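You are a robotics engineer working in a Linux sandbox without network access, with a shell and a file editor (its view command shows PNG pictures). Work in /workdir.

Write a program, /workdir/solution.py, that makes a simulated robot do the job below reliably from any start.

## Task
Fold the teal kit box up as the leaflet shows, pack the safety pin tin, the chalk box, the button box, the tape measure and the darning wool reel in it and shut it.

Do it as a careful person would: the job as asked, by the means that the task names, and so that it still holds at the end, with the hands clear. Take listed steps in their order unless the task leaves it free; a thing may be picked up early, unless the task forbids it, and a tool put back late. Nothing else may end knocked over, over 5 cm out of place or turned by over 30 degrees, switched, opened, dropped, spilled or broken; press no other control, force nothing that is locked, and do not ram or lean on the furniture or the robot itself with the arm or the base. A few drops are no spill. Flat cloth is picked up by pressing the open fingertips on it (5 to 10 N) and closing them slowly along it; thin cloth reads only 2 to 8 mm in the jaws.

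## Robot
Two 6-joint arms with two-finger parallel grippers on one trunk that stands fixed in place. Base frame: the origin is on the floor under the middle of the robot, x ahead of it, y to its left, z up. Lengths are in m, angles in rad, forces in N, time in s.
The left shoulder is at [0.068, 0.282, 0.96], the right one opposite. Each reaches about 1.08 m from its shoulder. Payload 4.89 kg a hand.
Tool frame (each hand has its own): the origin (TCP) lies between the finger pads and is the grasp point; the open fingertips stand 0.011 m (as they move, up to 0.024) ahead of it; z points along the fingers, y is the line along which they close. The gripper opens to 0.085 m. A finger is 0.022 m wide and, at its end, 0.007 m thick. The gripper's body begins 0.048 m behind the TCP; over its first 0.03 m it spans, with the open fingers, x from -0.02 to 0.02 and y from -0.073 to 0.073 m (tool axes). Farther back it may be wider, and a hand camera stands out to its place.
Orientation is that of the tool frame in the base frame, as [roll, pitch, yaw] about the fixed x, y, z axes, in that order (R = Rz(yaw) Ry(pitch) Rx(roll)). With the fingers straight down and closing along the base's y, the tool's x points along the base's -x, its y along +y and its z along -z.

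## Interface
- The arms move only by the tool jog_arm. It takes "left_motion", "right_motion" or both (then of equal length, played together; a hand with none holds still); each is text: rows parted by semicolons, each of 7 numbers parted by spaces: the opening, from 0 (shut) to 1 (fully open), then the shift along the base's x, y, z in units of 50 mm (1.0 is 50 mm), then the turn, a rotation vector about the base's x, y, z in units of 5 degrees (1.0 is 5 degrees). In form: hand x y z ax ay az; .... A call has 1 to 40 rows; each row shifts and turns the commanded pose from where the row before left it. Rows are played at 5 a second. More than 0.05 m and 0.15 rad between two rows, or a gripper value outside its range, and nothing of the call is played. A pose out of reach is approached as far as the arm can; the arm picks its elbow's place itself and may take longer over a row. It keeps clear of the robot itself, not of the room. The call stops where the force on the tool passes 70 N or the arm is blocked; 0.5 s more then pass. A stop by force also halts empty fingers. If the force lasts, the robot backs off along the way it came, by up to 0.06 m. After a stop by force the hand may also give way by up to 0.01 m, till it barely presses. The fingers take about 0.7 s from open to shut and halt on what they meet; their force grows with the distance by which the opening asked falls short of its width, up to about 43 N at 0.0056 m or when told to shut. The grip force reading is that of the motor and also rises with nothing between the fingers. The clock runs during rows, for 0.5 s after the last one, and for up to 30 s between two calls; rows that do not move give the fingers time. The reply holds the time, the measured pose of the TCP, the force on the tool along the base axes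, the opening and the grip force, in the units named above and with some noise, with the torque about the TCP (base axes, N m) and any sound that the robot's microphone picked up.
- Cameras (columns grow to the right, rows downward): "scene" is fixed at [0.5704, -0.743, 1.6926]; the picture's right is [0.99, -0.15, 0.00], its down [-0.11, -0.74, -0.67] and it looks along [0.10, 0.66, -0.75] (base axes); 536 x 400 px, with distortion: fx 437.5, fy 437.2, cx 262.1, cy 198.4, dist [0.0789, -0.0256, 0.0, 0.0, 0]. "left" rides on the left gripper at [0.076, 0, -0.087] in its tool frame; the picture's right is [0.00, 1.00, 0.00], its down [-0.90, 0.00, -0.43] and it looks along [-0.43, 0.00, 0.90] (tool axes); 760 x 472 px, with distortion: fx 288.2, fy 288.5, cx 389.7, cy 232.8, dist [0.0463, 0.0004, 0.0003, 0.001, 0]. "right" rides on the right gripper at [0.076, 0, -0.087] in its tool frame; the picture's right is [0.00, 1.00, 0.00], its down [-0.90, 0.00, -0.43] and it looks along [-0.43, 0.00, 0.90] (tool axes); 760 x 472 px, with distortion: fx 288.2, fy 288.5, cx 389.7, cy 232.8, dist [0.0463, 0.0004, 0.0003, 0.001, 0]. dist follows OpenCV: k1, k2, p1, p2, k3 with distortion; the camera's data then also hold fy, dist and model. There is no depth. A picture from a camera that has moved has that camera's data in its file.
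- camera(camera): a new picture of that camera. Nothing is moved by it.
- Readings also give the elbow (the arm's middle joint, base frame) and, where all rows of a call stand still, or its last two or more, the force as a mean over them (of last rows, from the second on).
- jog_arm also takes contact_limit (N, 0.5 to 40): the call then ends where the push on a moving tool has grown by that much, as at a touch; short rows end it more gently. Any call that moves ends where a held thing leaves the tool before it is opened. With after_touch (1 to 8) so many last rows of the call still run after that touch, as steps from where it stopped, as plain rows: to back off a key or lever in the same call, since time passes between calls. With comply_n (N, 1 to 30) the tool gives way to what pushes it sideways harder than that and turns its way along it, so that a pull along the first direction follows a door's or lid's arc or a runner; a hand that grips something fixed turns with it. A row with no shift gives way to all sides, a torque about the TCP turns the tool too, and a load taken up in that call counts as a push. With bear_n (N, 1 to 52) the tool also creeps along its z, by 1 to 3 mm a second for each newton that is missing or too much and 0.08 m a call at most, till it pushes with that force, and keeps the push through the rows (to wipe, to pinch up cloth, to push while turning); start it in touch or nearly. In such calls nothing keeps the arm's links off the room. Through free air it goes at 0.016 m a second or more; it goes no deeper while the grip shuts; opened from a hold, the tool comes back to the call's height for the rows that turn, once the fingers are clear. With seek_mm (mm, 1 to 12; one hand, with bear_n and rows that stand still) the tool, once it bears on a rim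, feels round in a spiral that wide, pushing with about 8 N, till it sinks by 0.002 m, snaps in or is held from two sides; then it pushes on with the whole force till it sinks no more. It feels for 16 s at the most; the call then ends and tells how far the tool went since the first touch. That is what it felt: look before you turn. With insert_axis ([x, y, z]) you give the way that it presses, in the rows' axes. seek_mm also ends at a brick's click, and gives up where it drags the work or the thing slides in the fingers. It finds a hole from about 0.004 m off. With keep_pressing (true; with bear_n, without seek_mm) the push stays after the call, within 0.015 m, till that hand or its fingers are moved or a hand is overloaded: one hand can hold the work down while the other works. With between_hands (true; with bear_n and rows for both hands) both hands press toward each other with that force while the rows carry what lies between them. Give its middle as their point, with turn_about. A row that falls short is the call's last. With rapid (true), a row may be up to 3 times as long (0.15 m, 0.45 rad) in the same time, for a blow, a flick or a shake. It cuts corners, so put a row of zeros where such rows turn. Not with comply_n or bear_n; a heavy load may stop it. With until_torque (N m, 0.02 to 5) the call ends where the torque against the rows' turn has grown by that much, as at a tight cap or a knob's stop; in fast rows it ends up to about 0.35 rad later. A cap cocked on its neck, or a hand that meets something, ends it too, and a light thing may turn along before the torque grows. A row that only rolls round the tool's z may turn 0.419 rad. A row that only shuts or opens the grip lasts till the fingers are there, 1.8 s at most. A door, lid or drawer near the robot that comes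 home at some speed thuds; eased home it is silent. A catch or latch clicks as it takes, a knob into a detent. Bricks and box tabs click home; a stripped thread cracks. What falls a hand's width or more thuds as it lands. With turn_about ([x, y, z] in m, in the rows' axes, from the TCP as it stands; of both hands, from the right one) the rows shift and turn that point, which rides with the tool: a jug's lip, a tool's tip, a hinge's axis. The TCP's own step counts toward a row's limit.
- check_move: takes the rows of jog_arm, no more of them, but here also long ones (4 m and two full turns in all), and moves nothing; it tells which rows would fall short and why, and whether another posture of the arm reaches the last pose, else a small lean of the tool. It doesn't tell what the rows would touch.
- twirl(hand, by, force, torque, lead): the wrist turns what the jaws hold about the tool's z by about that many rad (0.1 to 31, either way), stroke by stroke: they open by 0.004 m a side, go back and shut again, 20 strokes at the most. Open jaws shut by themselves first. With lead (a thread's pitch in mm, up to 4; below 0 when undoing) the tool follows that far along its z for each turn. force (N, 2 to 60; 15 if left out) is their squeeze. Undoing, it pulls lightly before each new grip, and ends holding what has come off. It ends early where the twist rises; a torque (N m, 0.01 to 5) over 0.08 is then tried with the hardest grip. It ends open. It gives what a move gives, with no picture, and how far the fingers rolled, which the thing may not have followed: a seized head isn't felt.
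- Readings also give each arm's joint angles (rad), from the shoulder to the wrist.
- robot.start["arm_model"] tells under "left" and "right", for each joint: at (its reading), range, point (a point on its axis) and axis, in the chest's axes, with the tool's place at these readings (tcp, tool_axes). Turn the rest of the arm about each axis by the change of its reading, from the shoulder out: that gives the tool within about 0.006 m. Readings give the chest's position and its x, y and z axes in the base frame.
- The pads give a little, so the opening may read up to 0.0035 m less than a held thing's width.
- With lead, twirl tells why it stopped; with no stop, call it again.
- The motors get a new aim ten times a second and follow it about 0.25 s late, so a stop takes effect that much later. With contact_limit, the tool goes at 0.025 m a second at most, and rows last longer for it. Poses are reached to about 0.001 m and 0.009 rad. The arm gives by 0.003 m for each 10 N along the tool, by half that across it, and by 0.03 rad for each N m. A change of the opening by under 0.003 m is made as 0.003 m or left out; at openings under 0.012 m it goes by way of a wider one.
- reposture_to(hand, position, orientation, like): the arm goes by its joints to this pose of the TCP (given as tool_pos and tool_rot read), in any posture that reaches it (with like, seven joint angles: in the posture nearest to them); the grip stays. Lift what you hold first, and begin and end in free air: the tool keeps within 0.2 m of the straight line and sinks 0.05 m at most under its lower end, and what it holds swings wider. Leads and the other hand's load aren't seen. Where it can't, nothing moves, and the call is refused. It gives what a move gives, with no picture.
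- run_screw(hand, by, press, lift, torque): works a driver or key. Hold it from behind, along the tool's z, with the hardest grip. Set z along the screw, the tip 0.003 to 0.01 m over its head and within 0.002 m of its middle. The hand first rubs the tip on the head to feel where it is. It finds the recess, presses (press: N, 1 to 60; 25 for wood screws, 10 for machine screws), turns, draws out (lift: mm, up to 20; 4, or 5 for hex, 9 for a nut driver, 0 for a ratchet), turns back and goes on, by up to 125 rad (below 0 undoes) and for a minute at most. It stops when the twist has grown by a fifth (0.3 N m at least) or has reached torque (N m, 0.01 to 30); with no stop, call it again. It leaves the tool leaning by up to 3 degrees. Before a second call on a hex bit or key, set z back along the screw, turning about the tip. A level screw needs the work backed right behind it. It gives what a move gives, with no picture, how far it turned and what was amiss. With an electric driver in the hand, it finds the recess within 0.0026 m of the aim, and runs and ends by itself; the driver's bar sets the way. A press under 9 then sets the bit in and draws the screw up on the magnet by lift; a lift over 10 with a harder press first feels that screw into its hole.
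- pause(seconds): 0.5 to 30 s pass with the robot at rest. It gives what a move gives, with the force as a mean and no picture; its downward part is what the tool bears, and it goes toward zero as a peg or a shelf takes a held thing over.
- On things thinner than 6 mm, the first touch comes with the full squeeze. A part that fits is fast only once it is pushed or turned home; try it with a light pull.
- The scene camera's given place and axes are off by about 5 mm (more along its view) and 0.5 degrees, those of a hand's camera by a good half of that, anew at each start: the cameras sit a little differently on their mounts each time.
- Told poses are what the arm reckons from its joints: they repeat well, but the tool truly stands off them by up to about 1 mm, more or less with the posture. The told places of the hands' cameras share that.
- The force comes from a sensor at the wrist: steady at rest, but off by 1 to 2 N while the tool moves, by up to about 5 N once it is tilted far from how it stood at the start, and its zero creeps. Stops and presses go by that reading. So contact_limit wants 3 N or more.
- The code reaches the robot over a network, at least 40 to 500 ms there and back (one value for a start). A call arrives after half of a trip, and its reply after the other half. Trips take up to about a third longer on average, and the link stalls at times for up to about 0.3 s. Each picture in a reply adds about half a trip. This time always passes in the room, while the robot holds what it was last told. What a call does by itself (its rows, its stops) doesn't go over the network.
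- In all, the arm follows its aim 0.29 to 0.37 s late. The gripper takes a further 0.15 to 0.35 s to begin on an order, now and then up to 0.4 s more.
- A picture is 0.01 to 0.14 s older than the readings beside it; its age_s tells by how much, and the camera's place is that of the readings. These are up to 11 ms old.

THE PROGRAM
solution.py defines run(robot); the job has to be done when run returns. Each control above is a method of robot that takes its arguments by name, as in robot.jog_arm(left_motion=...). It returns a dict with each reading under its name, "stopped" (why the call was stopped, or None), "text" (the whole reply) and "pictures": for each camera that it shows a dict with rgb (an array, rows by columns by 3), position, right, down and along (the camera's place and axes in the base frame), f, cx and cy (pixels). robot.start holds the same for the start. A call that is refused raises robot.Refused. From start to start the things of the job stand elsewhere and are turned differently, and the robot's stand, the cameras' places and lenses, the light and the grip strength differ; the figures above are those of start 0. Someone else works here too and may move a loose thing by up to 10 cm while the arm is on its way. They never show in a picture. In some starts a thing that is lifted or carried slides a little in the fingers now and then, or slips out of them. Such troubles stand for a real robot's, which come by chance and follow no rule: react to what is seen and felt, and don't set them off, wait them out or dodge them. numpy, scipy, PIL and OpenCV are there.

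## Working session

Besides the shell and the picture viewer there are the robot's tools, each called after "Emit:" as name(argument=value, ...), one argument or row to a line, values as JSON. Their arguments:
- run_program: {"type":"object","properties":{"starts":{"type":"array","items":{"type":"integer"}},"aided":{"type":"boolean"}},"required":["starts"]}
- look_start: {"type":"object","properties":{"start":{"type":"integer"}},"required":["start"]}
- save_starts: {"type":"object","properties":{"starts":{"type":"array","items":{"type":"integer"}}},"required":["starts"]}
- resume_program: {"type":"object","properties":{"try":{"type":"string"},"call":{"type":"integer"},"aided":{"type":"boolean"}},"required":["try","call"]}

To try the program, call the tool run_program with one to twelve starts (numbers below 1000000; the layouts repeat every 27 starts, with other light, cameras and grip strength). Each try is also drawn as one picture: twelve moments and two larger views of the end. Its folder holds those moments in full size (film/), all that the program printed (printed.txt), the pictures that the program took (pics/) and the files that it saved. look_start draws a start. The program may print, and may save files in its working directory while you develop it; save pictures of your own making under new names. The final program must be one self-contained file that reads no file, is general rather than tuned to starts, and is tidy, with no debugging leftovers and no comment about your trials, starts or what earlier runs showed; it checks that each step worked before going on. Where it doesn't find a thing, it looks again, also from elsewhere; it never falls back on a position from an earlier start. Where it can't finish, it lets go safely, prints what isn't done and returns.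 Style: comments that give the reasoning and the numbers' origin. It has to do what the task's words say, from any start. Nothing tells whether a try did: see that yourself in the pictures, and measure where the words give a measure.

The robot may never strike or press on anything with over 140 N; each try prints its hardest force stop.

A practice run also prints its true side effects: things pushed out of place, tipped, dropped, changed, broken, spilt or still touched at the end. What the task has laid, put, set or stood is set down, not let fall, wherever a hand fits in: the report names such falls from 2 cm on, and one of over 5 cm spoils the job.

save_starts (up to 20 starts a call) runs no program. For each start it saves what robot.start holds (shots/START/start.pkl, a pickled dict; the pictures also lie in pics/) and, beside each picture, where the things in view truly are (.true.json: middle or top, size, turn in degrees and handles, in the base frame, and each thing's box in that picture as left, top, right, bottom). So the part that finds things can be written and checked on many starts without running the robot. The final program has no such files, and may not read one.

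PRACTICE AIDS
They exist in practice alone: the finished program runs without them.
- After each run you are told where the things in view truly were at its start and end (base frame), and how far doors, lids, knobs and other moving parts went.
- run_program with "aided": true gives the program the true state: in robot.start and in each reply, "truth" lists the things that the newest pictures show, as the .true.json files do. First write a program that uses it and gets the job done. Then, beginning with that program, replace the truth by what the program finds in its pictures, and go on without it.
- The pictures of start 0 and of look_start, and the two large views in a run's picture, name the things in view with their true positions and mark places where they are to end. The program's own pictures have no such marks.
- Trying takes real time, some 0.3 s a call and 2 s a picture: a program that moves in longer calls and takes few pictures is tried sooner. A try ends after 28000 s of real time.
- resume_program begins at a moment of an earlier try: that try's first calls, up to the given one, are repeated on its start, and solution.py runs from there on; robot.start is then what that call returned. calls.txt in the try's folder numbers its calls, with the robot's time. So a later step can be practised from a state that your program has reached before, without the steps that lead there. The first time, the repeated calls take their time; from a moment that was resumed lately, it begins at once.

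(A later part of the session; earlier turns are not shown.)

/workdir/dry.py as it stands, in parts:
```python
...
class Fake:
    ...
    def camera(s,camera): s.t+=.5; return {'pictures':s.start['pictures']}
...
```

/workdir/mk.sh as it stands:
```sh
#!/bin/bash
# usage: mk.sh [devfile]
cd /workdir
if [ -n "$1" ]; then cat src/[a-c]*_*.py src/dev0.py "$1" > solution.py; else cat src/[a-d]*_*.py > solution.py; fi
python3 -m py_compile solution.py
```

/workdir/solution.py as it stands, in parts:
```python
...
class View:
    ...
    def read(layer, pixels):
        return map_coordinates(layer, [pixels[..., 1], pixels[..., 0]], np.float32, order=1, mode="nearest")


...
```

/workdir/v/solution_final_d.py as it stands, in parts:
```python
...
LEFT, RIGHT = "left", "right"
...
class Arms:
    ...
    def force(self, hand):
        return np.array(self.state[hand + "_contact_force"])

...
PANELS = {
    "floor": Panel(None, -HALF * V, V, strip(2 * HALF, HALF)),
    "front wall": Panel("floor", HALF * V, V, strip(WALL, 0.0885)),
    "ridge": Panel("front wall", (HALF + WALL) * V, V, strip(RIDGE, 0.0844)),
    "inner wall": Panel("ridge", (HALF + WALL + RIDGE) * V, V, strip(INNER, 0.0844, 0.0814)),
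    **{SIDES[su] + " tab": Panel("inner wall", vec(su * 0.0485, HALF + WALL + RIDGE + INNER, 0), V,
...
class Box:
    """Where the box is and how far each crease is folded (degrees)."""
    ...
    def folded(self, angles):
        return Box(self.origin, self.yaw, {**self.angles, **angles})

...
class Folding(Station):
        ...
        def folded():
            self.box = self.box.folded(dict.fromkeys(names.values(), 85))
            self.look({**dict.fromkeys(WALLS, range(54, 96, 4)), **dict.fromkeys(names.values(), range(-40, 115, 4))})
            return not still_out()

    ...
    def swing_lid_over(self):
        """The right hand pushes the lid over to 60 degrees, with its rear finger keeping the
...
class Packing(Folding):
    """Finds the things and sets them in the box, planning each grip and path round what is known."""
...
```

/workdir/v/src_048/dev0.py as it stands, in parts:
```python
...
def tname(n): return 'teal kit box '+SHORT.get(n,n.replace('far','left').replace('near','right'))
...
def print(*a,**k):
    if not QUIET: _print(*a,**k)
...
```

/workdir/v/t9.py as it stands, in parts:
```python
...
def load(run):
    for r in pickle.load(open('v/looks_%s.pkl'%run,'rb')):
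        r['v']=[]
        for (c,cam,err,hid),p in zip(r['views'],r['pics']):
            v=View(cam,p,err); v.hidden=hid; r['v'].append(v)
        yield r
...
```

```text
truly, at the end (base frame, m): teal kit box middle [0.679, 0.031, 0.91], turned -178.0 degrees; teal kit box wall top middle [0.677, 0.115, 0.963], turned to 92.7 degrees (shut 90.0, open 0.0); teal kit box front wall middle [0.677, 0.118, 0.937], turned to 89.5 degrees (shut 90.0, open 0.0); teal kit box right front ear middle [0.62, 0.113, 0.937], turned to 89.6 degrees (shut 90.0, open 0.0); teal kit box lid flap middle [0.677, 0.107, 0.941], turned to 87.9 degrees (shut 90.0, open 0.0); teal kit box inner wall middle [0.677, 0.111, 0.937], turned to 86.5 degrees (shut 90.0, open 0.0); teal kit box back wall middle [0.682, -0.056, 0.937], turned to 88.2 degrees (shut 90.0, open 0.0); teal kit box lid middle [0.68, 0.025, 0.963], turned to 91.9 degrees (shut 90.0, open 0.0); teal kit box right back ear middle [0.624, -0.054, 0.937], turned to 89.5 degrees (shut 90.0, open 0.0); teal kit box right lid wing middle [0.597, 0.026, 0.943], turned to 88.0 degrees (shut 90.0, open 0.0); teal kit box right side middle [0.593, 0.029, 0.937], turned to 89.5 degrees (shut 90.0, open 0.0); teal kit box left lid wing middle [0.762, 0.03, 0.943], turned to 88.0 degrees (shut 90.0, open 0.0); teal kit box left side middle [0.766, 0.034, 0.937], turned to 89.5 degrees (shut 90.0, open 0.0); black project board middle [0.717, -0.04, 0.904], turned -90.0 degrees; leaflet middle [1.017, 0.005, 1.037], turned -82.0 degrees; clothes brush middle [0.91, 0.46, 0.918], turned -176.0 degrees
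truly, parts that move: teal kit box right front ear turns from 90 (shut) to 0 (open) degrees: -0 at the start, -51 to 147.8 on the way, 89.6 at the end; teal kit box right lid wing turns from 90 (shut) to 0 (open) degrees: 0 at the start, 0 to 146.1 on the way, 88 at the end; teal kit box right back ear turns from 90 (shut) to 0 (open) degrees: 0 at the start, -50.9 to 146.2 on the way, 89.5 at the end; teal kit box inner wall turns from 90 (shut) to 0 (open) degrees: -0 at the start, -0 to 122.5 on the way, 86.5 at the end; teal kit box wall top turns from 90 (shut) to 0 (open) degrees: -0 at the start, -0 to 94.4 on the way, 92.7 at the end; teal kit box lid turns from 90 (shut) to 0 (open) degrees: 0 at the start, -0.1 to 91.9 on the way, 91.9 at the end; teal kit box right side turns from 90 (shut) to 0 (open) degrees: -0 at the start, -0 to 152.8 on the way, 89.5 at the end; teal kit box front wall turns from 90 (shut) to 0 (open) degrees: -0 at the start, -0 to 90.6 on the way, 89.5 at the end
The box is folded, packed and shut.

start 418: the program ran to its end; ended at 698 s after 337 calls; force stops 0; side effects: none; picture: runs/062_start418/film.png
truly, at the start (base frame, m): teal kit box middle [0.715, 0.031, 0.91], turned 180.0 degrees; safety pin tin middle [0.715, 0.325, 0.918], turned -86.0 degrees; teal kit box inside top [0.715, 0.03, 0.912], turned 180.0 degrees; chalk box middle [0.63, 0.325, 0.917], turned -93.0 degrees; button box middle [0.67, -0.405, 0.918], turned -85.0 degrees; tape measure middle [0.8, 0.325, 0.918], turned -90.0 degrees; darning wool reel middle [0.77, -0.405, 0.919], turned -90.0 degrees; teal kit box right lid wing middle [0.612, -0.193, 0.91], turned to 0.0 degrees (shut 90.0, open 0.0); teal kit box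 right back ear middle [0.602, -0.081, 0.91], turned to 0.0 degrees (shut 90.0, open 0.0); teal kit box lid middle [0.715, -0.19, 0.91], turned to 0.0 degrees (shut 90.0, open 0.0); teal kit box back wall middle [0.715, -0.082, 0.91], turned to -0.0 degrees (shut 90.0, open 0.0); teal kit box right side middle [0.602, 0.031, 0.91], turned to -0.0 degrees (shut 90.0, open 0.0); black project board middle [0.715, -0.04, 0.904], turned -90.0 degrees; teal kit box lid flap middle [0.715, -0.293, 0.91], turned to 0.0 degrees (shut 90.0, open 0.0); teal kit box right front ear middle [0.602, 0.144, 0.91], turned to -0.0 degrees (shut 90.0, open 0.0); teal kit box left lid wing middle [0.818, -0.193, 0.91], turned to 0.0 degrees (shut 90.0, open 0.0)
truly, at the end (base frame, m): teal kit box middle [0.679, 0.031, 0.91], turned -180.0 degrees; teal kit box wall top middle [0.679, 0.115, 0.963], turned to 94.8 degrees (shut 90.0, open 0.0); teal kit box front wall middle [0.679, 0.118, 0.937], turned to 89.5 degrees (shut 90.0, open 0.0); teal kit box lid flap middle [0.679, 0.106, 0.941], turned to 87.1 degrees (shut 90.0, open 0.0); teal kit box right front ear middle [0.622, 0.114, 0.937], turned to 89.6 degrees (shut 90.0, open 0.0); teal kit box inner wall middle [0.679, 0.111, 0.937], turned to 84.5 degrees (shut 90.0, open 0.0); teal kit box back wall middle [0.68, -0.057, 0.937], turned to 87.6 degrees (shut 90.0, open 0.0); teal kit box lid middle [0.679, 0.024, 0.963], turned to 92.6 degrees (shut 90.0, open 0.0); teal kit box right back ear middle [0.622, -0.053, 0.937], turned to 89.5 degrees (shut 90.0, open 0.0); teal kit box right lid wing middle [0.597, 0.027, 0.943], turned to 88.0 degrees (shut 90.0, open 0.0); teal kit box right side middle [0.593, 0.031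, 0.937], turned to 89.8 degrees (shut 90.0, open 0.0); teal kit box left lid wing middle [0.762, 0.027, 0.943], turned to 88.0 degrees (shut 90.0, open 0.0); teal kit box left side middle [0.766, 0.031, 0.937], turned to 89.8 degrees (shut 90.0, open 0.0); black project board middle [0.717, -0.04, 0.904], turned -90.0 degrees; leaflet middle [0.998, 0.02, 1.037], turned -84.0 degrees; clothes brush middle [0.91, 0.46, 0.918], turned -176.0 degrees
truly, parts that move: teal kit box right lid wing turns from 90 (shut) to 0 (open) degrees: 0 at the start, 0 to 147.1 on the way, 88 at the end; teal kit box right back ear turns from 90 (shut) to 0 (open) degrees: 0 at the start, -55.7 to 146.3 on the way, 89.5 at the end; teal kit box lid turns from 90 (shut) to 0 (open) degrees: 0 at the start, -0.1 to 92.6 on the way, 92.6 at the end; teal kit box back wall turns from 90 (shut) to 0 (open) degrees: -0 at the start, -0 to 90.5 on the way, 87.6 at the end; teal kit box right side turns from 90 (shut) to 0 (open) degrees: -0 at the start, -0 to 154.1 on the way, 89.8 at the end; teal kit box lid flap turns from 90 (shut) to 0 (open) degrees: 0 at the start, -0.1 to 104.7 on the way, 87.1 at the end; teal kit box right front ear turns from 90 (shut) to 0 (open) degrees: -0 at the start, -55.8 to 145.9 on the way, 89.6 at the end; teal kit box left lid wing turns from 90 (shut) to 0 (open) degrees: 0 at the start, 0 to 147.4 on the way, 88 at the end
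The box is folded, packed and shut.

start 421: the program ran to its end; ended at 724 s after 336 calls; force stops 0; side effects: none; picture: runs/062_start421/film.png
truly, at the start (base frame, m): teal kit box middle [0.715, 0.031, 0.91], turned 180.0 degrees; safety pin tin middle [0.715, 0.325, 0.918], turned -86.0 degrees; teal kit box inside top [0.715, 0.03, 0.912], turned 180.0 degrees; chalk box middle [0.63, 0.325, 0.917], turned -93.0 degrees; button box middle [0.67, -0.405, 0.918], turned -85.0 degrees; tape measure middle [0.8, 0.325, 0.918], turned -90.0 degrees; darning wool reel middle [0.77, -0.405, 0.919], turned -90.0 degrees; teal kit box right lid wing middle [0.612, -0.193, 0.91], turned to 0.0 degrees (shut 90.0, open 0.0); teal kit box right back ear middle [0.602, -0.081, 0.91], turned to 0.0 degrees (shut 90.0, open 0.0); teal kit box lid middle [0.715, -0.19, 0.91], turned to 0.0 degrees (shut 90.0, open 0.0); teal kit box right front ear middle [0.602, 0.144, 0.91], turned to -0.0 degrees (shut 90.0, open 0.0); teal kit box lid flap middle [0.715, -0.293, 0.91], turned to 0.0 degrees (shut 90.0, open 0.0); teal kit box back wall middle [0.715, -0.082, 0.91], turned to -0.0 degrees (shut 90.0, open 0.0); teal kit box right side middle [0.602, 0.031, 0.91], turned to -0.0 degrees (shut 90.0, open 0.0); black project board middle [0.715, -0.04, 0.904], turned -90.0 degrees; teal kit box inner wall middle [0.715, 0.204, 0.91], turned to -0.0 degrees (shut 90.0, open 0.0)
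truly, at the end (base frame, m): teal kit box middle [0.678, 0.032, 0.91], turned -179.0 degrees; teal kit box wall top middle [0.677, 0.116, 0.963], turned to 94.6 degrees (shut 90.0, open 0.0); teal kit box front wall middle [0.677, 0.119, 0.937], turned to 89.5 degrees (shut 90.0, open 0.0); teal kit box lid flap middle [0.677, 0.108, 0.941], turned to 86.1 degrees (shut 90.0, open 0.0); teal kit box right front ear middle [0.619, 0.115, 0.937], turned to 89.6 degrees (shut 90.0, open 0.0); teal kit box inner wall middle [0.677, 0.112, 0.937], turned to 85.6 degrees (shut 90.0, open 0.0); teal kit box back wall middle [0.68, -0.055, 0.937], turned to 87.6 degrees (shut 90.0, open 0.0); teal kit box right back ear middle [0.622, -0.052, 0.937], turned to 89.5 degrees (shut 90.0, open 0.0); teal kit box lid middle [0.678, 0.025, 0.963], turned to 92.6 degrees (shut 90.0, open 0.0); teal kit box right lid wing middle [0.596, 0.027, 0.943], turned to 88.0 degrees (shut 90.0, open 0.0); teal kit box right side middle [0.592, 0.031, 0.937], turned to 89.8 degrees (shut 90.0, open 0.0); teal kit box left lid wing middle [0.761, 0.03, 0.943], turned to 88.0 degrees (shut 90.0, open 0.0); teal kit box left side middle [0.765, 0.034, 0.937], turned to 89.8 degrees (shut 90.0, open 0.0); black project board middle [0.717, -0.04, 0.904], turned -90.0 degrees; leaflet middle [1.012, 0.038, 1.037], turned -96.0 degrees; clothes brush middle [0.91, 0.46, 0.918], turned -176.0 degrees
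truly, parts that move: teal kit box right lid wing turns from 90 (shut) to 0 (open) degrees: 0 at the start, 0 to 147.3 on the way, 88 at the end; teal kit box right back ear turns from 90 (shut) to 0 (open) degrees: 0 at the start, -48 to 148 on the way, 89.5 at the end; teal kit box lid turns from 90 (shut) to 0 (open) degrees: 0 at the start, -0.1 to 92.6 on the way, 92.6 at the end; teal kit box right front ear turns from 90 (shut) to 0 (open) degrees: -0 at the start, -48 to 146.7 on the way, 89.6 at the end; teal kit box lid flap turns from 90 (shut) to 0 (open) degrees: 0 at the start, -0.1 to 107.3 on the way, 86.1 at the end; teal kit box back wall turns from 90 (shut) to 0 (open) degrees: -0 at the start, -0.1 to 90.5 on the way, 87.6 at the end; teal kit box right side turns from 90 (shut) to 0 (open) degrees: -0 at the start, -0 to 151.9 on the way, 89.8 at the end; teal kit box inner wall turns from 90 (shut) to 0 (open) degrees: -0 at the start, -0 to 109.6 on the way, 85.6 at the end
The box is folded, packed and shut.

start 423: the program ran to its end; ended at 698 s after 364 calls; force stops 3, the hardest at 76 N; side effects: none; picture: runs/062_start423/film.png
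truly, at the start (base frame, m): teal kit box middle [0.715, 0.031, 0.91], turned 180.0 degrees; safety pin tin middle [0.715, 0.325, 0.918], turned -86.0 degrees; teal kit box inside top [0.715, 0.03, 0.912], turned 180.0 degrees; chalk box middle [0.63, 0.325, 0.917], turned -93.0 degrees; button box middle [0.67, -0.405, 0.918], turned -85.0 degrees; tape measure middle [0.8, 0.325, 0.918], turned -90.0 degrees; darning wool reel middle [0.77, -0.405, 0.919], turned -90.0 degrees; teal kit box right lid wing middle [0.612, -0.193, 0.91], turned to 0.0 degrees (shut 90.0, open 0.0); teal kit box right front ear middle [0.602, 0.144, 0.91], turned to -0.0 degrees (shut 90.0, open 0.0); teal kit box right back ear middle [0.602, -0.081, 0.91], turned to 0.0 degrees (shut 90.0, open 0.0); teal kit box lid middle [0.715, -0.19, 0.91], turned to 0.0 degrees (shut 90.0, open 0.0); teal kit box lid flap middle [0.715, -0.293, 0.91], turned to 0.0 degrees (shut 90.0, open 0.0); teal kit box inner wall middle [0.715, 0.204, 0.91], turned to -0.0 degrees (shut 90.0, open 0.0); teal kit box wall top middle [0.715, 0.175, 0.91], turned to -0.0 degrees (shut 90.0, open 0.0); teal kit box back wall middle [0.715, -0.082, 0.91], turned to -0.0 degrees (shut 90.0, open 0.0); teal kit box front wall middle [0.715, 0.145, 0.91], turned to -0.0 degrees (shut 90.0, open 0.0)
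truly, at the end (base frame, m): teal kit box middle [0.682, 0.093, 0.91], turned -179.0 degrees; safety pin tin middle [0.68, 0.128, 0.921], turned 0.0 degrees; teal kit box inside top [0.682, 0.091, 0.912], turned -179.0 degrees; chalk box middle [0.679, 0.08, 0.92], turned -90.0 degrees; button box middle [0.681, 0.036, 0.921], turned 0.0 degrees; tape measure middle [0.73, 0.077, 0.921], turned -95.0 degrees; darning wool reel middle [0.628, 0.081, 0.922], turned -92.0 degrees; teal kit box lid flap middle [0.684, -0.091, 1.112], turned to 60.9 degrees (shut 90.0, open 0.0); teal kit box wall top middle [0.68, 0.176, 0.964], turned to 88.1 degrees (shut 90.0, open 0.0); teal kit box lid middle [0.684, -0.068, 1.021], turned to 19.7 degrees (shut 90.0, open 0.0); teal kit box right lid wing middle [0.597, -0.052, 1.033], turned to 76.2 degrees (shut 90.0, open 0.0); teal kit box inner wall middle [0.681, 0.172, 0.938], turned to 91.1 degrees (shut 90.0, open 0.0); teal kit box front wall middle [0.68, 0.18, 0.937], turned to 89.5 degrees (shut 90.0, open 0.0); teal kit box right front ear middle [0.623, 0.175, 0.938], turned to 89.6 degrees (shut 90.0, open 0.0); teal kit box left front ear middle [0.738, 0.177, 0.937], turned to 89.6 degrees (shut 90.0, open 0.0); teal kit box right side middle [0.595, 0.092, 0.937], turned to 89.0 degrees (shut 90.0, open 0.0)
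truly, parts that move: teal kit box right lid wing turns from 90 (shut) to 0 (open) degrees: 0 at the start, 0 to 145.5 on the way, 76.2 at the end; teal kit box right front ear turns from 90 (shut) to 0 (open) degrees: -0 at the start, -47.7 to 147.8 on the way, 89.6 at the end; teal kit box right back ear turns from 90 (shut) to 0 (open) degrees: 0 at the start, -47.7 to 146.4 on the way, 88.6 at the end; teal kit box lid turns from 90 (shut) to 0 (open) degrees: 0 at the start, 0 to 40.1 on the way, 19.7 at the end; teal kit box lid flap turns from 90 (shut) to 0 (open) degrees: 0 at the start, -0.1 to 107.1 on the way, 60.9 at the end; teal kit box inner wall turns from 90 (shut) to 0 (open) degrees: -0 at the start, -0 to 104.7 on the way, 91.1 at the end; teal kit box wall top turns from 90 (shut) to 0 (open) degrees: -0 at the start, -0 to 98.1 on the way, 88.1 at the end; teal kit box back wall turns from 90 (shut) to 0 (open) degrees: -0 at the start, -0.1 to 91.1 on the way, 76.5 at the end
Stopped: the lid does not stay shut. Not done: shut the box.

start 426: the program ran to its end; ended at 653 s after 342 calls; force stops 0; side effects: none; picture: runs/062_start426/film.png
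truly, at the start (base frame, m): teal kit box middle [0.765, -0.019, 0.91], turned 180.0 degrees; safety pin tin middle [0.765, 0.275, 0.918], turned -86.0 degrees; teal kit box inside top [0.765, -0.02, 0.912], turned 180.0 degrees; chalk box middle [0.68, 0.275, 0.917], turned -93.0 degrees; button box middle [0.72, -0.455, 0.918], turned -85.0 degrees; tape measure middle [0.85, 0.275, 0.918], turned -90.0 degrees; darning wool reel middle [0.82, -0.455, 0.919], turned -90.0 degrees; teal kit box right front ear middle [0.652, 0.094, 0.91], turned to -0.0 degrees (shut 90.0, open 0.0); teal kit box right lid wing middle [0.662, -0.243, 0.91], turned to 0.0 degrees (shut 90.0, open 0.0); teal kit box right back ear middle [0.652, -0.131, 0.91], turned to 0.0 degrees (shut 90.0, open 0.0); teal kit box right side middle [0.652, -0.019, 0.91], turned to -0.0 degrees (shut 90.0, open 0.0)
truly, at the end (base frame, m): teal kit box middle [0.731, -0.02, 0.91], turned -179.0 degrees; teal kit box wall top middle [0.73, 0.064, 0.963], turned to 94.2 degrees (shut 90.0, open 0.0); teal kit box front wall middle [0.73, 0.067, 0.937], turned to 89.5 degrees (shut 90.0, open 0.0); teal kit box lid flap middle [0.73, 0.055, 0.941], turned to 87.0 degrees (shut 90.0, open 0.0); teal kit box right front ear middle [0.673, 0.063, 0.937], turned to 89.6 degrees (shut 90.0, open 0.0); teal kit box inner wall middle [0.73, 0.06, 0.937], turned to 85.1 degrees (shut 90.0, open 0.0); teal kit box back wall middle [0.732, -0.108, 0.937], turned to 87.6 degrees (shut 90.0, open 0.0); teal kit box lid middle [0.731, -0.027, 0.963], turned to 92.6 degrees (shut 90.0, open 0.0); teal kit box right back ear middle [0.675, -0.104, 0.937], turned to 89.5 degrees (shut 90.0, open 0.0); teal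 kit box right lid wing middle [0.648, -0.025, 0.943], turned to 88.0 degrees (shut 90.0, open 0.0); teal kit box right side middle [0.644, -0.021, 0.937], turned to 89.7 degrees (shut 90.0, open 0.0); teal kit box left side middle [0.818, -0.019, 0.937], turned to 89.7 degrees (shut 90.0, open 0.0); black project board middle [0.767, -0.09, 0.904], turned -90.0 degrees; leaflet middle [1.059, -0.034, 1.037], turned -81.0 degrees; clothes brush middle [0.96, 0.41, 0.918], turned -176.0 degrees
truly, parts that move: teal kit box right front ear turns from 90 (shut) to 0 (open) degrees: -0 at the start, -47.6 to 145.7 on the way, 89.6 at the end; teal kit box right lid wing turns from 90 (shut) to 0 (open) degrees: 0 at the start, 0 to 147.5 on the way, 88 at the end; teal kit box right back ear turns from 90 (shut) to 0 (open) degrees: 0 at the start, -47.5 to 146 on the way, 89.5 at the end; teal kit box right side turns from 90 (shut) to 0 (open) degrees: -0 at the start, -0 to 151.8 on the way, 89.7 at the end; teal kit box front wall turns from 90 (shut) to 0 (open) degrees: -0 at the start, -0 to 90.8 on the way, 89.5 at the end; teal kit box lid turns from 90 (shut) to 0 (open) degrees: 0 at the start, -0.1 to 92.6 on the way, 92.6 at the end; teal kit box wall top turns from 90 (shut) to 0 (open) degrees: -0 at the start, -0 to 97.7 on the way, 94.2 at the end; teal kit box inner wall turns from 90 (shut) to 0 (open) degrees: -0 at the start, -0 to 109.2 on the way, 85.1 at the end
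The box is folded, packed and shut.

start 429: the program ran to its end; ended at 645 s after 340 calls; force stops 0; side effects: none; picture: runs/062_start429/film.png
truly, at the start (base frame, m): teal kit box middle [0.715, 0.031, 0.91], turned 180.0 degrees; safety pin tin middle [0.715, 0.325, 0.918], turned -86.0 degrees; teal kit box inside top [0.715, 0.03, 0.912], turned 180.0 degrees; chalk box middle [0.63, 0.325, 0.917], turned -93.0 degrees; button box middle [0.67, -0.405, 0.918], turned -85.0 degrees; tape measure middle [0.8, 0.325, 0.918], turned -90.0 degrees; darning wool reel middle [0.77, -0.405, 0.919], turned -90.0 degrees; teal kit box right front ear middle [0.602, 0.144, 0.91], turned to -0.0 degrees (shut 90.0, open 0.0); teal kit box right lid wing middle [0.612, -0.193, 0.91], turned to 0.0 degrees (shut 90.0, open 0.0); teal kit box inner wall middle [0.715, 0.204, 0.91], turned to -0.0 degrees (shut 90.0, open 0.0); teal kit box right back ear middle [0.602, -0.081, 0.91], turned to 0.0 degrees (shut 90.0, open 0.0); teal kit box wall top middle [0.715, 0.175, 0.91], turned to -0.0 degrees (shut 90.0, open 0.0); teal kit box front wall middle [0.715, 0.145, 0.91], turned to -0.0 degrees (shut 90.0, open 0.0); teal kit box right side middle [0.602, 0.031, 0.91], turned to -0.0 degrees (shut 90.0, open 0.0); teal kit box lid middle [0.715, -0.19, 0.91], turned to 0.0 degrees (shut 90.0, open 0.0); teal kit box lid flap middle [0.715, -0.293, 0.91], turned to 0.0 degrees (shut 90.0, open 0.0)
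truly, at the end (base frame, m): teal kit box middle [0.678, 0.035, 0.91], turned -180.0 degrees; teal kit box wall top middle [0.678, 0.119, 0.963], turned to 93.5 degrees (shut 90.0, open 0.0); teal kit box front wall middle [0.678, 0.122, 0.937], turned to 89.5 degrees (shut 90.0, open 0.0); teal kit box right front ear middle [0.621, 0.118, 0.937], turned to 89.6 degrees (shut 90.0, open 0.0); teal kit box lid flap middle [0.678, 0.11, 0.941], turned to 86.7 degrees (shut 90.0, open 0.0); teal kit box inner wall middle [0.678, 0.115, 0.937], turned to 86.1 degrees (shut 90.0, open 0.0); teal kit box back wall middle [0.679, -0.053, 0.937], turned to 87.6 degrees (shut 90.0, open 0.0); teal kit box lid middle [0.679, 0.028, 0.963], turned to 92.6 degrees (shut 90.0, open 0.0); teal kit box right back ear middle [0.622, -0.049, 0.937], turned to 89.5 degrees (shut 90.0, open 0.0); teal kit box right lid wing middle [0.596, 0.031, 0.943], turned to 88.0 degrees (shut 90.0, open 0.0); teal kit box right side middle [0.592, 0.035, 0.937], turned to 89.6 degrees (shut 90.0, open 0.0); teal kit box left lid wing middle [0.761, 0.032, 0.943], turned to 88.0 degrees (shut 90.0, open 0.0); teal kit box left side middle [0.765, 0.036, 0.937], turned to 89.6 degrees (shut 90.0, open 0.0); black project board middle [0.717, -0.04, 0.904], turned -90.0 degrees; leaflet middle [1.008, 0.026, 1.037], turned -86.0 degrees; clothes brush middle [0.91, 0.46, 0.918], turned -176.0 degrees
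truly, parts that move: teal kit box right front ear turns from 90 (shut) to 0 (open) degrees: -0 at the start, -57.3 to 145.6 on the way, 89.6 at the end; teal kit box right lid wing turns from 90 (shut) to 0 (open) degrees: 0 at the start, 0 to 148.3 on the way, 88 at the end; teal kit box inner wall turns from 90 (shut) to 0 (open) degrees: -0 at the start, -0 to 109.6 on the way, 86.1 at the end; teal kit box right back ear turns from 90 (shut) to 0 (open) degrees: 0 at the start, -57.2 to 146.3 on the way, 89.5 at the end; teal kit box wall top turns from 90 (shut) to 0 (open) degrees: -0 at the start, -0 to 97.4 on the way, 93.5 at the end; teal kit box front wall turns from 90 (shut) to 0 (open) degrees: -0 at the start, -0 to 90.6 on the way, 89.5 at the end; teal kit box right side turns from 90 (shut) to 0 (open) degrees: -0 at the start, -0 to 154.5 on the way, 89.6 at the end; teal kit box lid turns from 90 (shut) to 0 (open) degrees: 0 at the start, -0.1 to 92.6 on the way, 92.6 at the end
The box is folded, packed and shut.

start 431: the program ran to its end; ended at 651 s after 337 calls; force stops 0; side effects: none; picture: runs/062_start431/film.png
truly, at the start (base frame, m): teal kit box middle [0.715, 0.032, 0.91], turned 180.0 degrees; safety pin tin middle [0.715, 0.325, 0.918], turned -86.0 degrees; teal kit box inside top [0.715, 0.03, 0.912], turned 180.0 degrees; chalk box middle [0.63, 0.325, 0.917], turned -93.0 degrees; button box middle [0.67, -0.405, 0.918], turned -85.0 degrees; tape measure middle [0.8, 0.325, 0.918], turned -90.0 degrees; darning wool reel middle [0.77, -0.405, 0.919], turned -90.0 degrees; teal kit box right lid wing middle [0.612, -0.193, 0.91], turned to 0.0 degrees (shut 90.0, open 0.0); teal kit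 box right back ear middle [0.602, -0.081, 0.91], turned to 0.0 degrees (shut 90.0, open 0.0); teal kit box lid middle [0.715, -0.19, 0.91], turned to 0.0 degrees (shut 90.0, open 0.0); teal kit box back wall middle [0.715, -0.082, 0.91], turned to -0.0 degrees (shut 90.0, open 0.0); teal kit box right side middle [0.602, 0.032, 0.91], turned to -0.0 degrees (shut 90.0, open 0.0); teal kit box right front ear middle [0.602, 0.144, 0.91], turned to -0.0 degrees (shut 90.0, open 0.0); teal kit box lid flap middle [0.715, -0.293, 0.91], turned to 0.0 degrees (shut 90.0, open 0.0); black project board middle [0.715, -0.04, 0.904], turned -90.0 degrees; teal kit box inner wall middle [0.715, 0.204, 0.91], turned to -0.0 degrees (shut 90.0, open 0.0)
truly, at the end (base frame, m): teal kit box middle [0.681, 0.03, 0.91], turned -179.0 degrees; teal kit box wall top middle [0.68, 0.114, 0.963], turned to 92.7 degrees (shut 90.0, open 0.0); teal kit box front wall middle [0.68, 0.117, 0.937], turned to 89.5 degrees (shut 90.0, open 0.0); teal kit box lid flap middle [0.681, 0.106, 0.941], turned to 87.6 degrees (shut 90.0, open 0.0); teal kit box right front ear middle [0.623, 0.113, 0.937], turned to 89.6 degrees (shut 90.0, open 0.0); teal kit box inner wall middle [0.681, 0.11, 0.937], turned to 86.5 degrees (shut 90.0, open 0.0); teal kit box back wall middle [0.683, -0.057, 0.937], turned to 88.0 degrees (shut 90.0, open 0.0); teal kit box lid middle [0.682, 0.024, 0.963], turned to 92.1 degrees (shut 90.0, open 0.0); teal kit box right back ear middle [0.625, -0.054, 0.937], turned to 89.5 degrees (shut 90.0, open 0.0); teal kit box right lid wing middle [0.599, 0.026, 0.943], turned to 88.0 degrees (shut 90.0, open 0.0); teal kit box right side middle [0.595, 0.029, 0.937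], turned to 89.5 degrees (shut 90.0, open 0.0); teal kit box left lid wing middle [0.764, 0.028, 0.943], turned to 88.0 degrees (shut 90.0, open 0.0); teal kit box left side middle [0.768, 0.031, 0.937], turned to 89.5 degrees (shut 90.0, open 0.0); black project board middle [0.717, -0.04, 0.904], turned -90.0 degrees; leaflet middle [1.001, -0.009, 1.037], turned -99.0 degrees; clothes brush middle [0.91, 0.46, 0.918], turned -176.0 degrees
truly, parts that move: teal kit box right lid wing turns from 90 (shut) to 0 (open) degrees: 0 at the start, 0 to 146.5 on the way, 88 at the end; teal kit box right back ear turns from 90 (shut) to 0 (open) degrees: 0 at the start, -45.6 to 144.3 on the way, 89.5 at the end; teal kit box lid turns from 90 (shut) to 0 (open) degrees: 0 at the start, -0.1 to 92.1 on the way, 92.1 at the end; teal kit box back wall turns from 90 (shut) to 0 (open) degrees: -0 at the start, -0.1 to 90.5 on the way, 88 at the end; teal kit box right side turns from 90 (shut) to 0 (open) degrees: -0 at the start, -0 to 151.3 on the way, 89.5 at the end; teal kit box right front ear turns from 90 (shut) to 0 (open) degrees: -0 at the start, -45.6 to 146.8 on the way, 89.6 at the end; teal kit box lid flap turns from 90 (shut) to 0 (open) degrees: 0 at the start, -0.3 to 105.3 on the way, 87.6 at the end; teal kit box inner wall turns from 90 (shut) to 0 (open) degrees: -0 at the start, -0 to 108.7 on the way, 86.5 at the end
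The box is folded, packed and shut.
```

```bash
cd /workdir; python3 - <<'E'
import glob,cv2,numpy as np
L=[l.split() for l in open('/workdir/runs/062_start423/calls.txt')]
print(''.join({'jog_arm':'j','camera':'C','pause':'p','check_move':'.'}[l[-1]] for l in L))
cams=[int(l[0]) for l in L if l[-1]=='camera']
fs=sorted(glob.glob('/workdir/runs/062_start423/pics/*.png'))
print(len(cams),len(fs)); fs=fs[-len(cams):]
print([(c,f.split('/')[-1][:-4]) for c,f in zip(cams,fs) if 115<c<162 or c>318])
pick=[f for c,f in zip(cams,fs) if 150<c<160][:2]+[f for c,f in zip(cams,fs) if c>325][:2]+fs[-2:]
ims=[cv2.imread(f) for f in pick]
for im,f in zip(ims,pick): cv2.putText(im,f.split('/')[-1],(5,20),0,0.7,(0,255,255),2)
cv2.imwrite('/workdir/v/m423.png',np.vstack([np.hstack(ims[i:i+2]) for i in (0,2,4)]))
E
```

```text
CCCjjjjCCjCCjCCjjjCCjjjjjjjjpjjCCjjjjjjjjjjjpjjCCjjjpjjjjpjjCCjjjjpjjjpjjCCjjjjjjjjjjjjjpjjjjCCjjjjCCjjjjjjjjjjjjjjjjpjjCCjjjjjjjjpjjjjjjjjpjjjjpjjjjCCjjCC.jC.jC...jjjjCjjCjjjj.jC.jC.jC.jC........................jjjjCjjCjjjj.jC.jCj.jC.jC...jjjjCjjCjjjjj.jC.jC.jC.jC...jjjjCjjCjjjj.jC.jCj.jC.jC...jjjjCjjCjjjjj.jC.jCjCjCCjjjjjjjpjCCjCCjjjjjjjpjCCjCCjjjjjjjjpjCCjCCj
74 77
[(121, '151_left'), (122, '152_right'), (150, '184_left'), (151, '185_right'), (154, '189_left'), (155, '190_right'), (158, '193_left'), (161, '196_left'), (319, '361_left'), (320, '362_right'), (330, '373_left'), (331, '374_right'), (333, '376_left'), (334, '377_right'), (344, '388_left'), (345, '389_right'), (347, '391_left'), (348, '392_right'), (359, '404_left'), (360, '405_right'), (362, '407_left'), (363, '408_right')]
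```

View /workdir/v/m423.png

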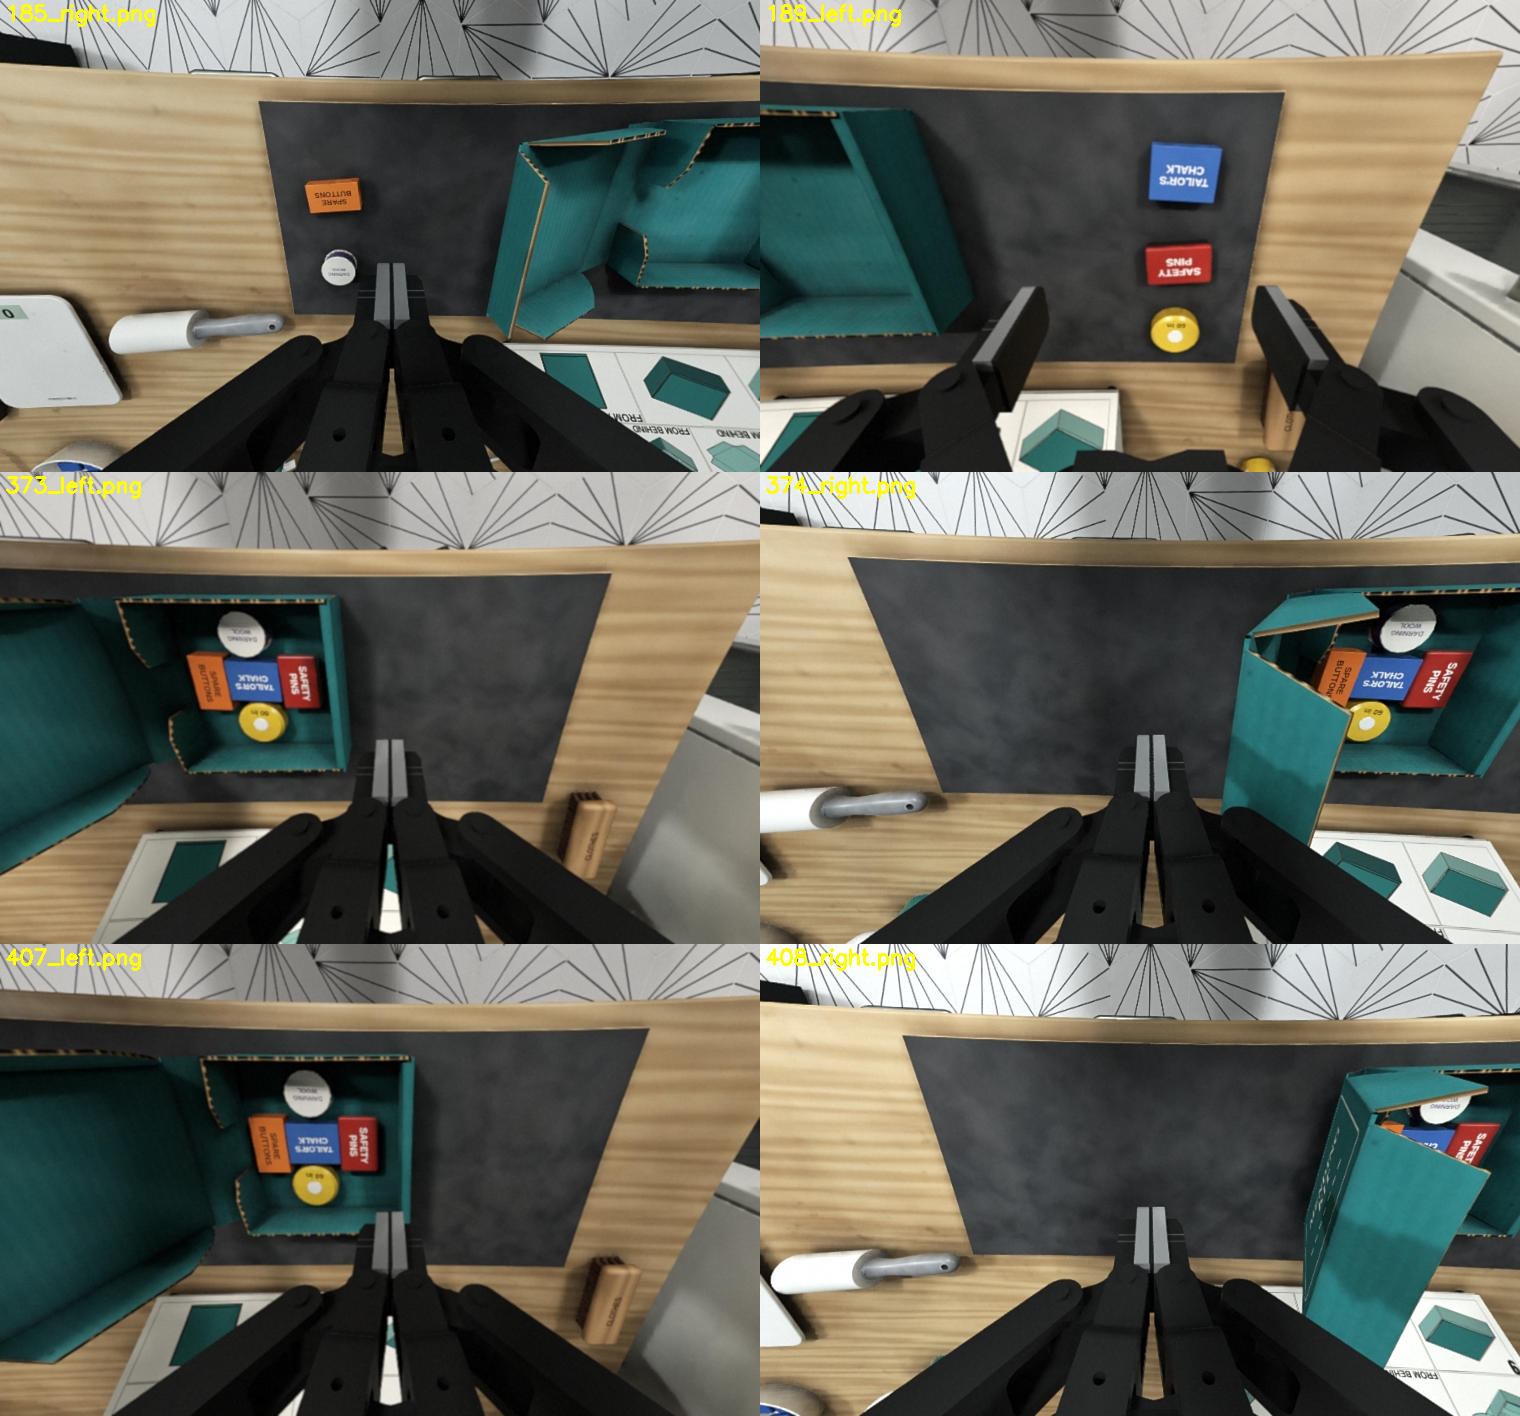

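```bash
cd /workdir; cat > v/dev_w.py <<'E'
RESUME=[]
def dev(robot):
    j=Packing(robot); a=j.arms
    th={}
    for c in ('left','right'):
        for t in robot.camera(camera=c).get('truth',[]): th[t['name']]=t
    b=th['teal kit box']
    j.box=Box((*b['centre'][:2],.909),b['yaw']%360-180).folded({n:th[tname(n)]['now'] if tname(n) in th else 90 for n in PANELS if n!='floor' and 'tab' not in n})
    def angs():
        th={t['name']:t for t in a.state.get('truth',[])}
        return ' '.join('%s=%.1f'%(''.join(w[0] for w in n.split()),th[tname(n)]['now']) for n in ('back wall','lid','near wing','far wing','near side','far side') if tname(n) in th)
    print({n:j.box.angles[n] for n in ('back wall','lid','near wing','far wing','flap')})
    go=a.go
    def f(left=None,right=None,**o):
        if left: return go(left,right,**o)
        for w in right:
            go(right=[w],**o); print(angs(),np.round(a.force(RIGHT)).astype(int))
    a.go=f
    try: j.swing_lid_over()
    except Failed as e: print(str(e)[:80])
E
./mk.sh v/dev_w.py; python3 - <<'E'
import glob,pickle,numpy as np
for f in sorted(glob.glob('/workdir/runs/0[45]*/log.pkl')):
    if int(f.split('/')[-2][:3])<46: continue
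    L=pickle.load(open(f,'rb'))
    if len(L)<300: continue
    mx={};last={}
    for i,(n,k,r) in enumerate(L):
        for t in r.get('truth',[]):
            if 'wing' in t['name']:
                s=t['name'][13]; mx[s]=max(mx.get(s,0),t['now'])
                if i<len(L)-25: last[s]=t['now']
    print(f.split('/')[-2],mx,last)
E
```

```text
046_start1 {'r': 146.8, 'l': 148.2} {'r': 85.2, 'l': 85.6}
046_start15 {'r': 149.4, 'l': 147.3} {'r': 86.0, 'l': 84.8}
046_start7 {'r': 147.2, 'l': 148.6} {'r': 85.7, 'l': 85.6}
046_start8 {'r': 145.7, 'l': 149.9} {'r': 84.6, 'l': 86.7}
047_start10 {'r': 146.8, 'l': 147.5} {'r': 85.2, 'l': 85.3}
047_start6 {'r': 149.1, 'l': 148.5} {'r': 86.3, 'l': 85.7}
047_start9 {'r': 148.8, 'l': 147.2} {'r': 85.7, 'l': 85.1}
057_start2 {'r': 147.8, 'l': 147.4} {'r': 85.0, 'l': 84.5}
057_start326 {'r': 146.9, 'l': 147.4} {'r': 84.9, 'l': 85.0}
```

Emit:
resume_program(
  try="062_start423",
  call=318,
  aided=true,
)

```text
start 423: the program ran to its end; ended at 594 s after 13 calls; force stops 0; side effects: kit box lid is still touched; picture: runs/063_start423/film.png
truly, at the start (base frame, m): teal kit box middle [0.715, 0.031, 0.91], turned 180.0 degrees; safety pin tin middle [0.715, 0.325, 0.918], turned -86.0 degrees; teal kit box inside top [0.715, 0.03, 0.912], turned 180.0 degrees; chalk box middle [0.63, 0.325, 0.917], turned -93.0 degrees; button box middle [0.67, -0.405, 0.918], turned -85.0 degrees; tape measure middle [0.8, 0.325, 0.918], turned -90.0 degrees; darning wool reel middle [0.77, -0.405, 0.919], turned -90.0 degrees; teal kit box right lid wing middle [0.612, -0.193, 0.91], turned to 0.0 degrees (shut 90.0, open 0.0); teal kit box right front ear middle [0.602, 0.144, 0.91], turned to -0.0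 degrees (shut 90.0, open 0.0); teal kit box right back ear middle [0.602, -0.081, 0.91], turned to 0.0 degrees (shut 90.0, open 0.0); teal kit box lid middle [0.715, -0.19, 0.91], turned to 0.0 degrees (shut 90.0, open 0.0); teal kit box lid flap middle [0.715, -0.293, 0.91], turned to 0.0 degrees (shut 90.0, open 0.0); teal kit box inner wall middle [0.715, 0.204, 0.91], turned to -0.0 degrees (shut 90.0, open 0.0); teal kit box wall top middle [0.715, 0.175, 0.91], turned to -0.0 degrees (shut 90.0, open 0.0); teal kit box back wall middle [0.715, -0.082, 0.91], turned to -0.0 degrees (shut 90.0, open 0.0); teal kit box front wall middle [0.715, 0.145, 0.91], turned to -0.0 degrees (shut 90.0, open 0.0)
truly, at the end (base frame, m): teal kit box middle [0.676, 0.033, 0.91], turned -180.0 degrees; safety pin tin middle [0.675, 0.077, 0.921], turned 1.0 degrees; teal kit box inside top [0.676, 0.031, 0.912], turned -180.0 degrees; chalk box middle [0.672, 0.024, 0.92], turned -90.0 degrees; button box middle [0.676, -0.02, 0.921], turned 0.0 degrees; tape measure middle [0.724, 0.026, 0.921], turned -96.0 degrees; darning wool reel middle [0.624, 0.027, 0.922], turned -92.0 degrees; teal kit box back wall middle [0.677, -0.053, 0.937], turned to 91.0 degrees (shut 90.0, open 0.0); teal kit box wall top middle [0.676, 0.116, 0.963], turned to 93.5 degrees (shut 90.0, open 0.0); teal kit box front wall middle [0.676, 0.12, 0.937], turned to 89.5 degrees (shut 90.0, open 0.0); teal kit box lid middle [0.677, 0.0, 1.025], turned to 39.7 degrees (shut 90.0, open 0.0); teal kit box inner wall middle [0.676, 0.113, 0.937], turned to 85.7 degrees (shut 90.0, open 0.0); teal kit box right back ear middle [0.619, -0.045, 0.937], turned to 101.6 degrees (shut 90.0, open 0.0);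 teal kit box left back ear middle [0.735, -0.044, 0.937], turned to 101.6 degrees (shut 90.0, open 0.0); black project board middle [0.717, -0.04, 0.904], turned -90.0 degrees; teal kit box left lid wing middle [0.76, 0.019, 1.015], turned to 85.3 degrees (shut 90.0, open 0.0)
truly, parts that move: teal kit box right lid wing turns from 90 (shut) to 0 (open) degrees: 0 at the start, 0 to 145.5 on the way, 84 at the end; teal kit box right front ear turns from 90 (shut) to 0 (open) degrees: -0 at the start, -47.7 to 147.8 on the way, 89.6 at the end; teal kit box right back ear turns from 90 (shut) to 0 (open) degrees: 0 at the start, -47.7 to 146.4 on the way, 101.6 at the end; teal kit box lid turns from 90 (shut) to 0 (open) degrees: 0 at the start, 0 to 39.8 on the way, 39.7 at the end; teal kit box lid flap turns from 90 (shut) to 0 (open) degrees: 0 at the start, -0.1 to 107.1 on the way, 60.4 at the end; teal kit box inner wall turns from 90 (shut) to 0 (open) degrees: -0 at the start, -0 to 104.7 on the way, 85.7 at the end; teal kit box wall top turns from 90 (shut) to 0 (open) degrees: -0 at the start, -0 to 98.1 on the way, 93.5 at the end; teal kit box back wall turns from 90 (shut) to 0 (open) degrees: -0 at the start, -0.1 to 91 on the way, 91 at the end
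{'back wall': 90, 'lid': 3.5, 'near wing': 84.0, 'far wing': 90, 'flap': 60.4}
l=5.8 nw=84.0 fw=85.3 [0 0 1]
l=7.0 nw=84.0 fw=85.3 [1 0 2]
l=8.7 nw=84.0 fw=85.3 [1 0 1]
l=10.3 nw=84.0 fw=85.3 [1 1 1]
bw=74.3 l=12.5 nw=84.0 fw=85.3 [1 0 2]
bw=89.5 l=14.2 [0 0 2]
bw=90.5 l=28.9 [ 0 -1  4]
bw=90.5 l=39.6 [-1 -7  9]
bw=90.8 l=39.8 [ -4 -21  29]
== call 13 end
```

```bash
cd /workdir; cat > v/t12.py <<'E'
import sys,glob,pickle,numpy as np
from multiprocessing import Pool
def one(run):
    G={}; exec(open('/workdir/runs/%s/solution.py'%run).read(),G)
    L=pickle.load(open('/workdir/runs/%s/log.pkl'%run,'rb'))
    class Stop(BaseException): pass
    class R:
        start=L[0][2]; Refused=KeyError
    t=G['Tape'](R(),run,len(L)-1); G['_print']=lambda *a,**k:None
    ft=G['Folding'].fold_tucks; out=[]
    def f(j):
        ft(j); th=G['recent'](type('X',(),{'log':L[:t.i+1]}))
        out.extend('%s %.1f/%s'%(n,j.box.angles[n],th.get(G['tname'](n),{}).get('now')) for n in ('near wing','far wing','flap')); raise Stop
    G['Folding'].fold_tucks=f
    try: G['dev'](t)
    except Stop: pass
    return run,out
runs=sys.argv[1:]
with Pool(4) as p:
    for r in p.map(one,runs): print(*r)
E
OMP_NUM_THREADS=1 timeout 550 python3 v/t12.py 057_start2 057_start326 047_start6 047_start9 047_start10 046_start7 046_start15 2>&1 | tail -12 | cut -c1-200
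```

```text
057_start2 ['near wing 85.0/85.0', 'far wing 84.2/None', 'flap 58.6/59.4']
057_start326 ['near wing 84.9/84.9', 'far wing 84.7/None', 'flap 58.9/59.3']
047_start6 ['near wing 86.7/86.3', 'far wing 84.2/None', 'flap 59.2/59.5']
047_start9 ['near wing 86.0/85.7', 'far wing 83.4/None', 'flap 59.2/60.0']
047_start10 ['near wing 85.9/85.2', 'far wing 83.8/None', 'flap 59.7/59.7']
046_start7 ['near wing 86.0/None', 'far wing 85.7/None', 'flap 58.6/58.9']
046_start15 ['near wing 86.2/None', 'far wing 84.6/None', 'flap 59.9/60.2']
```

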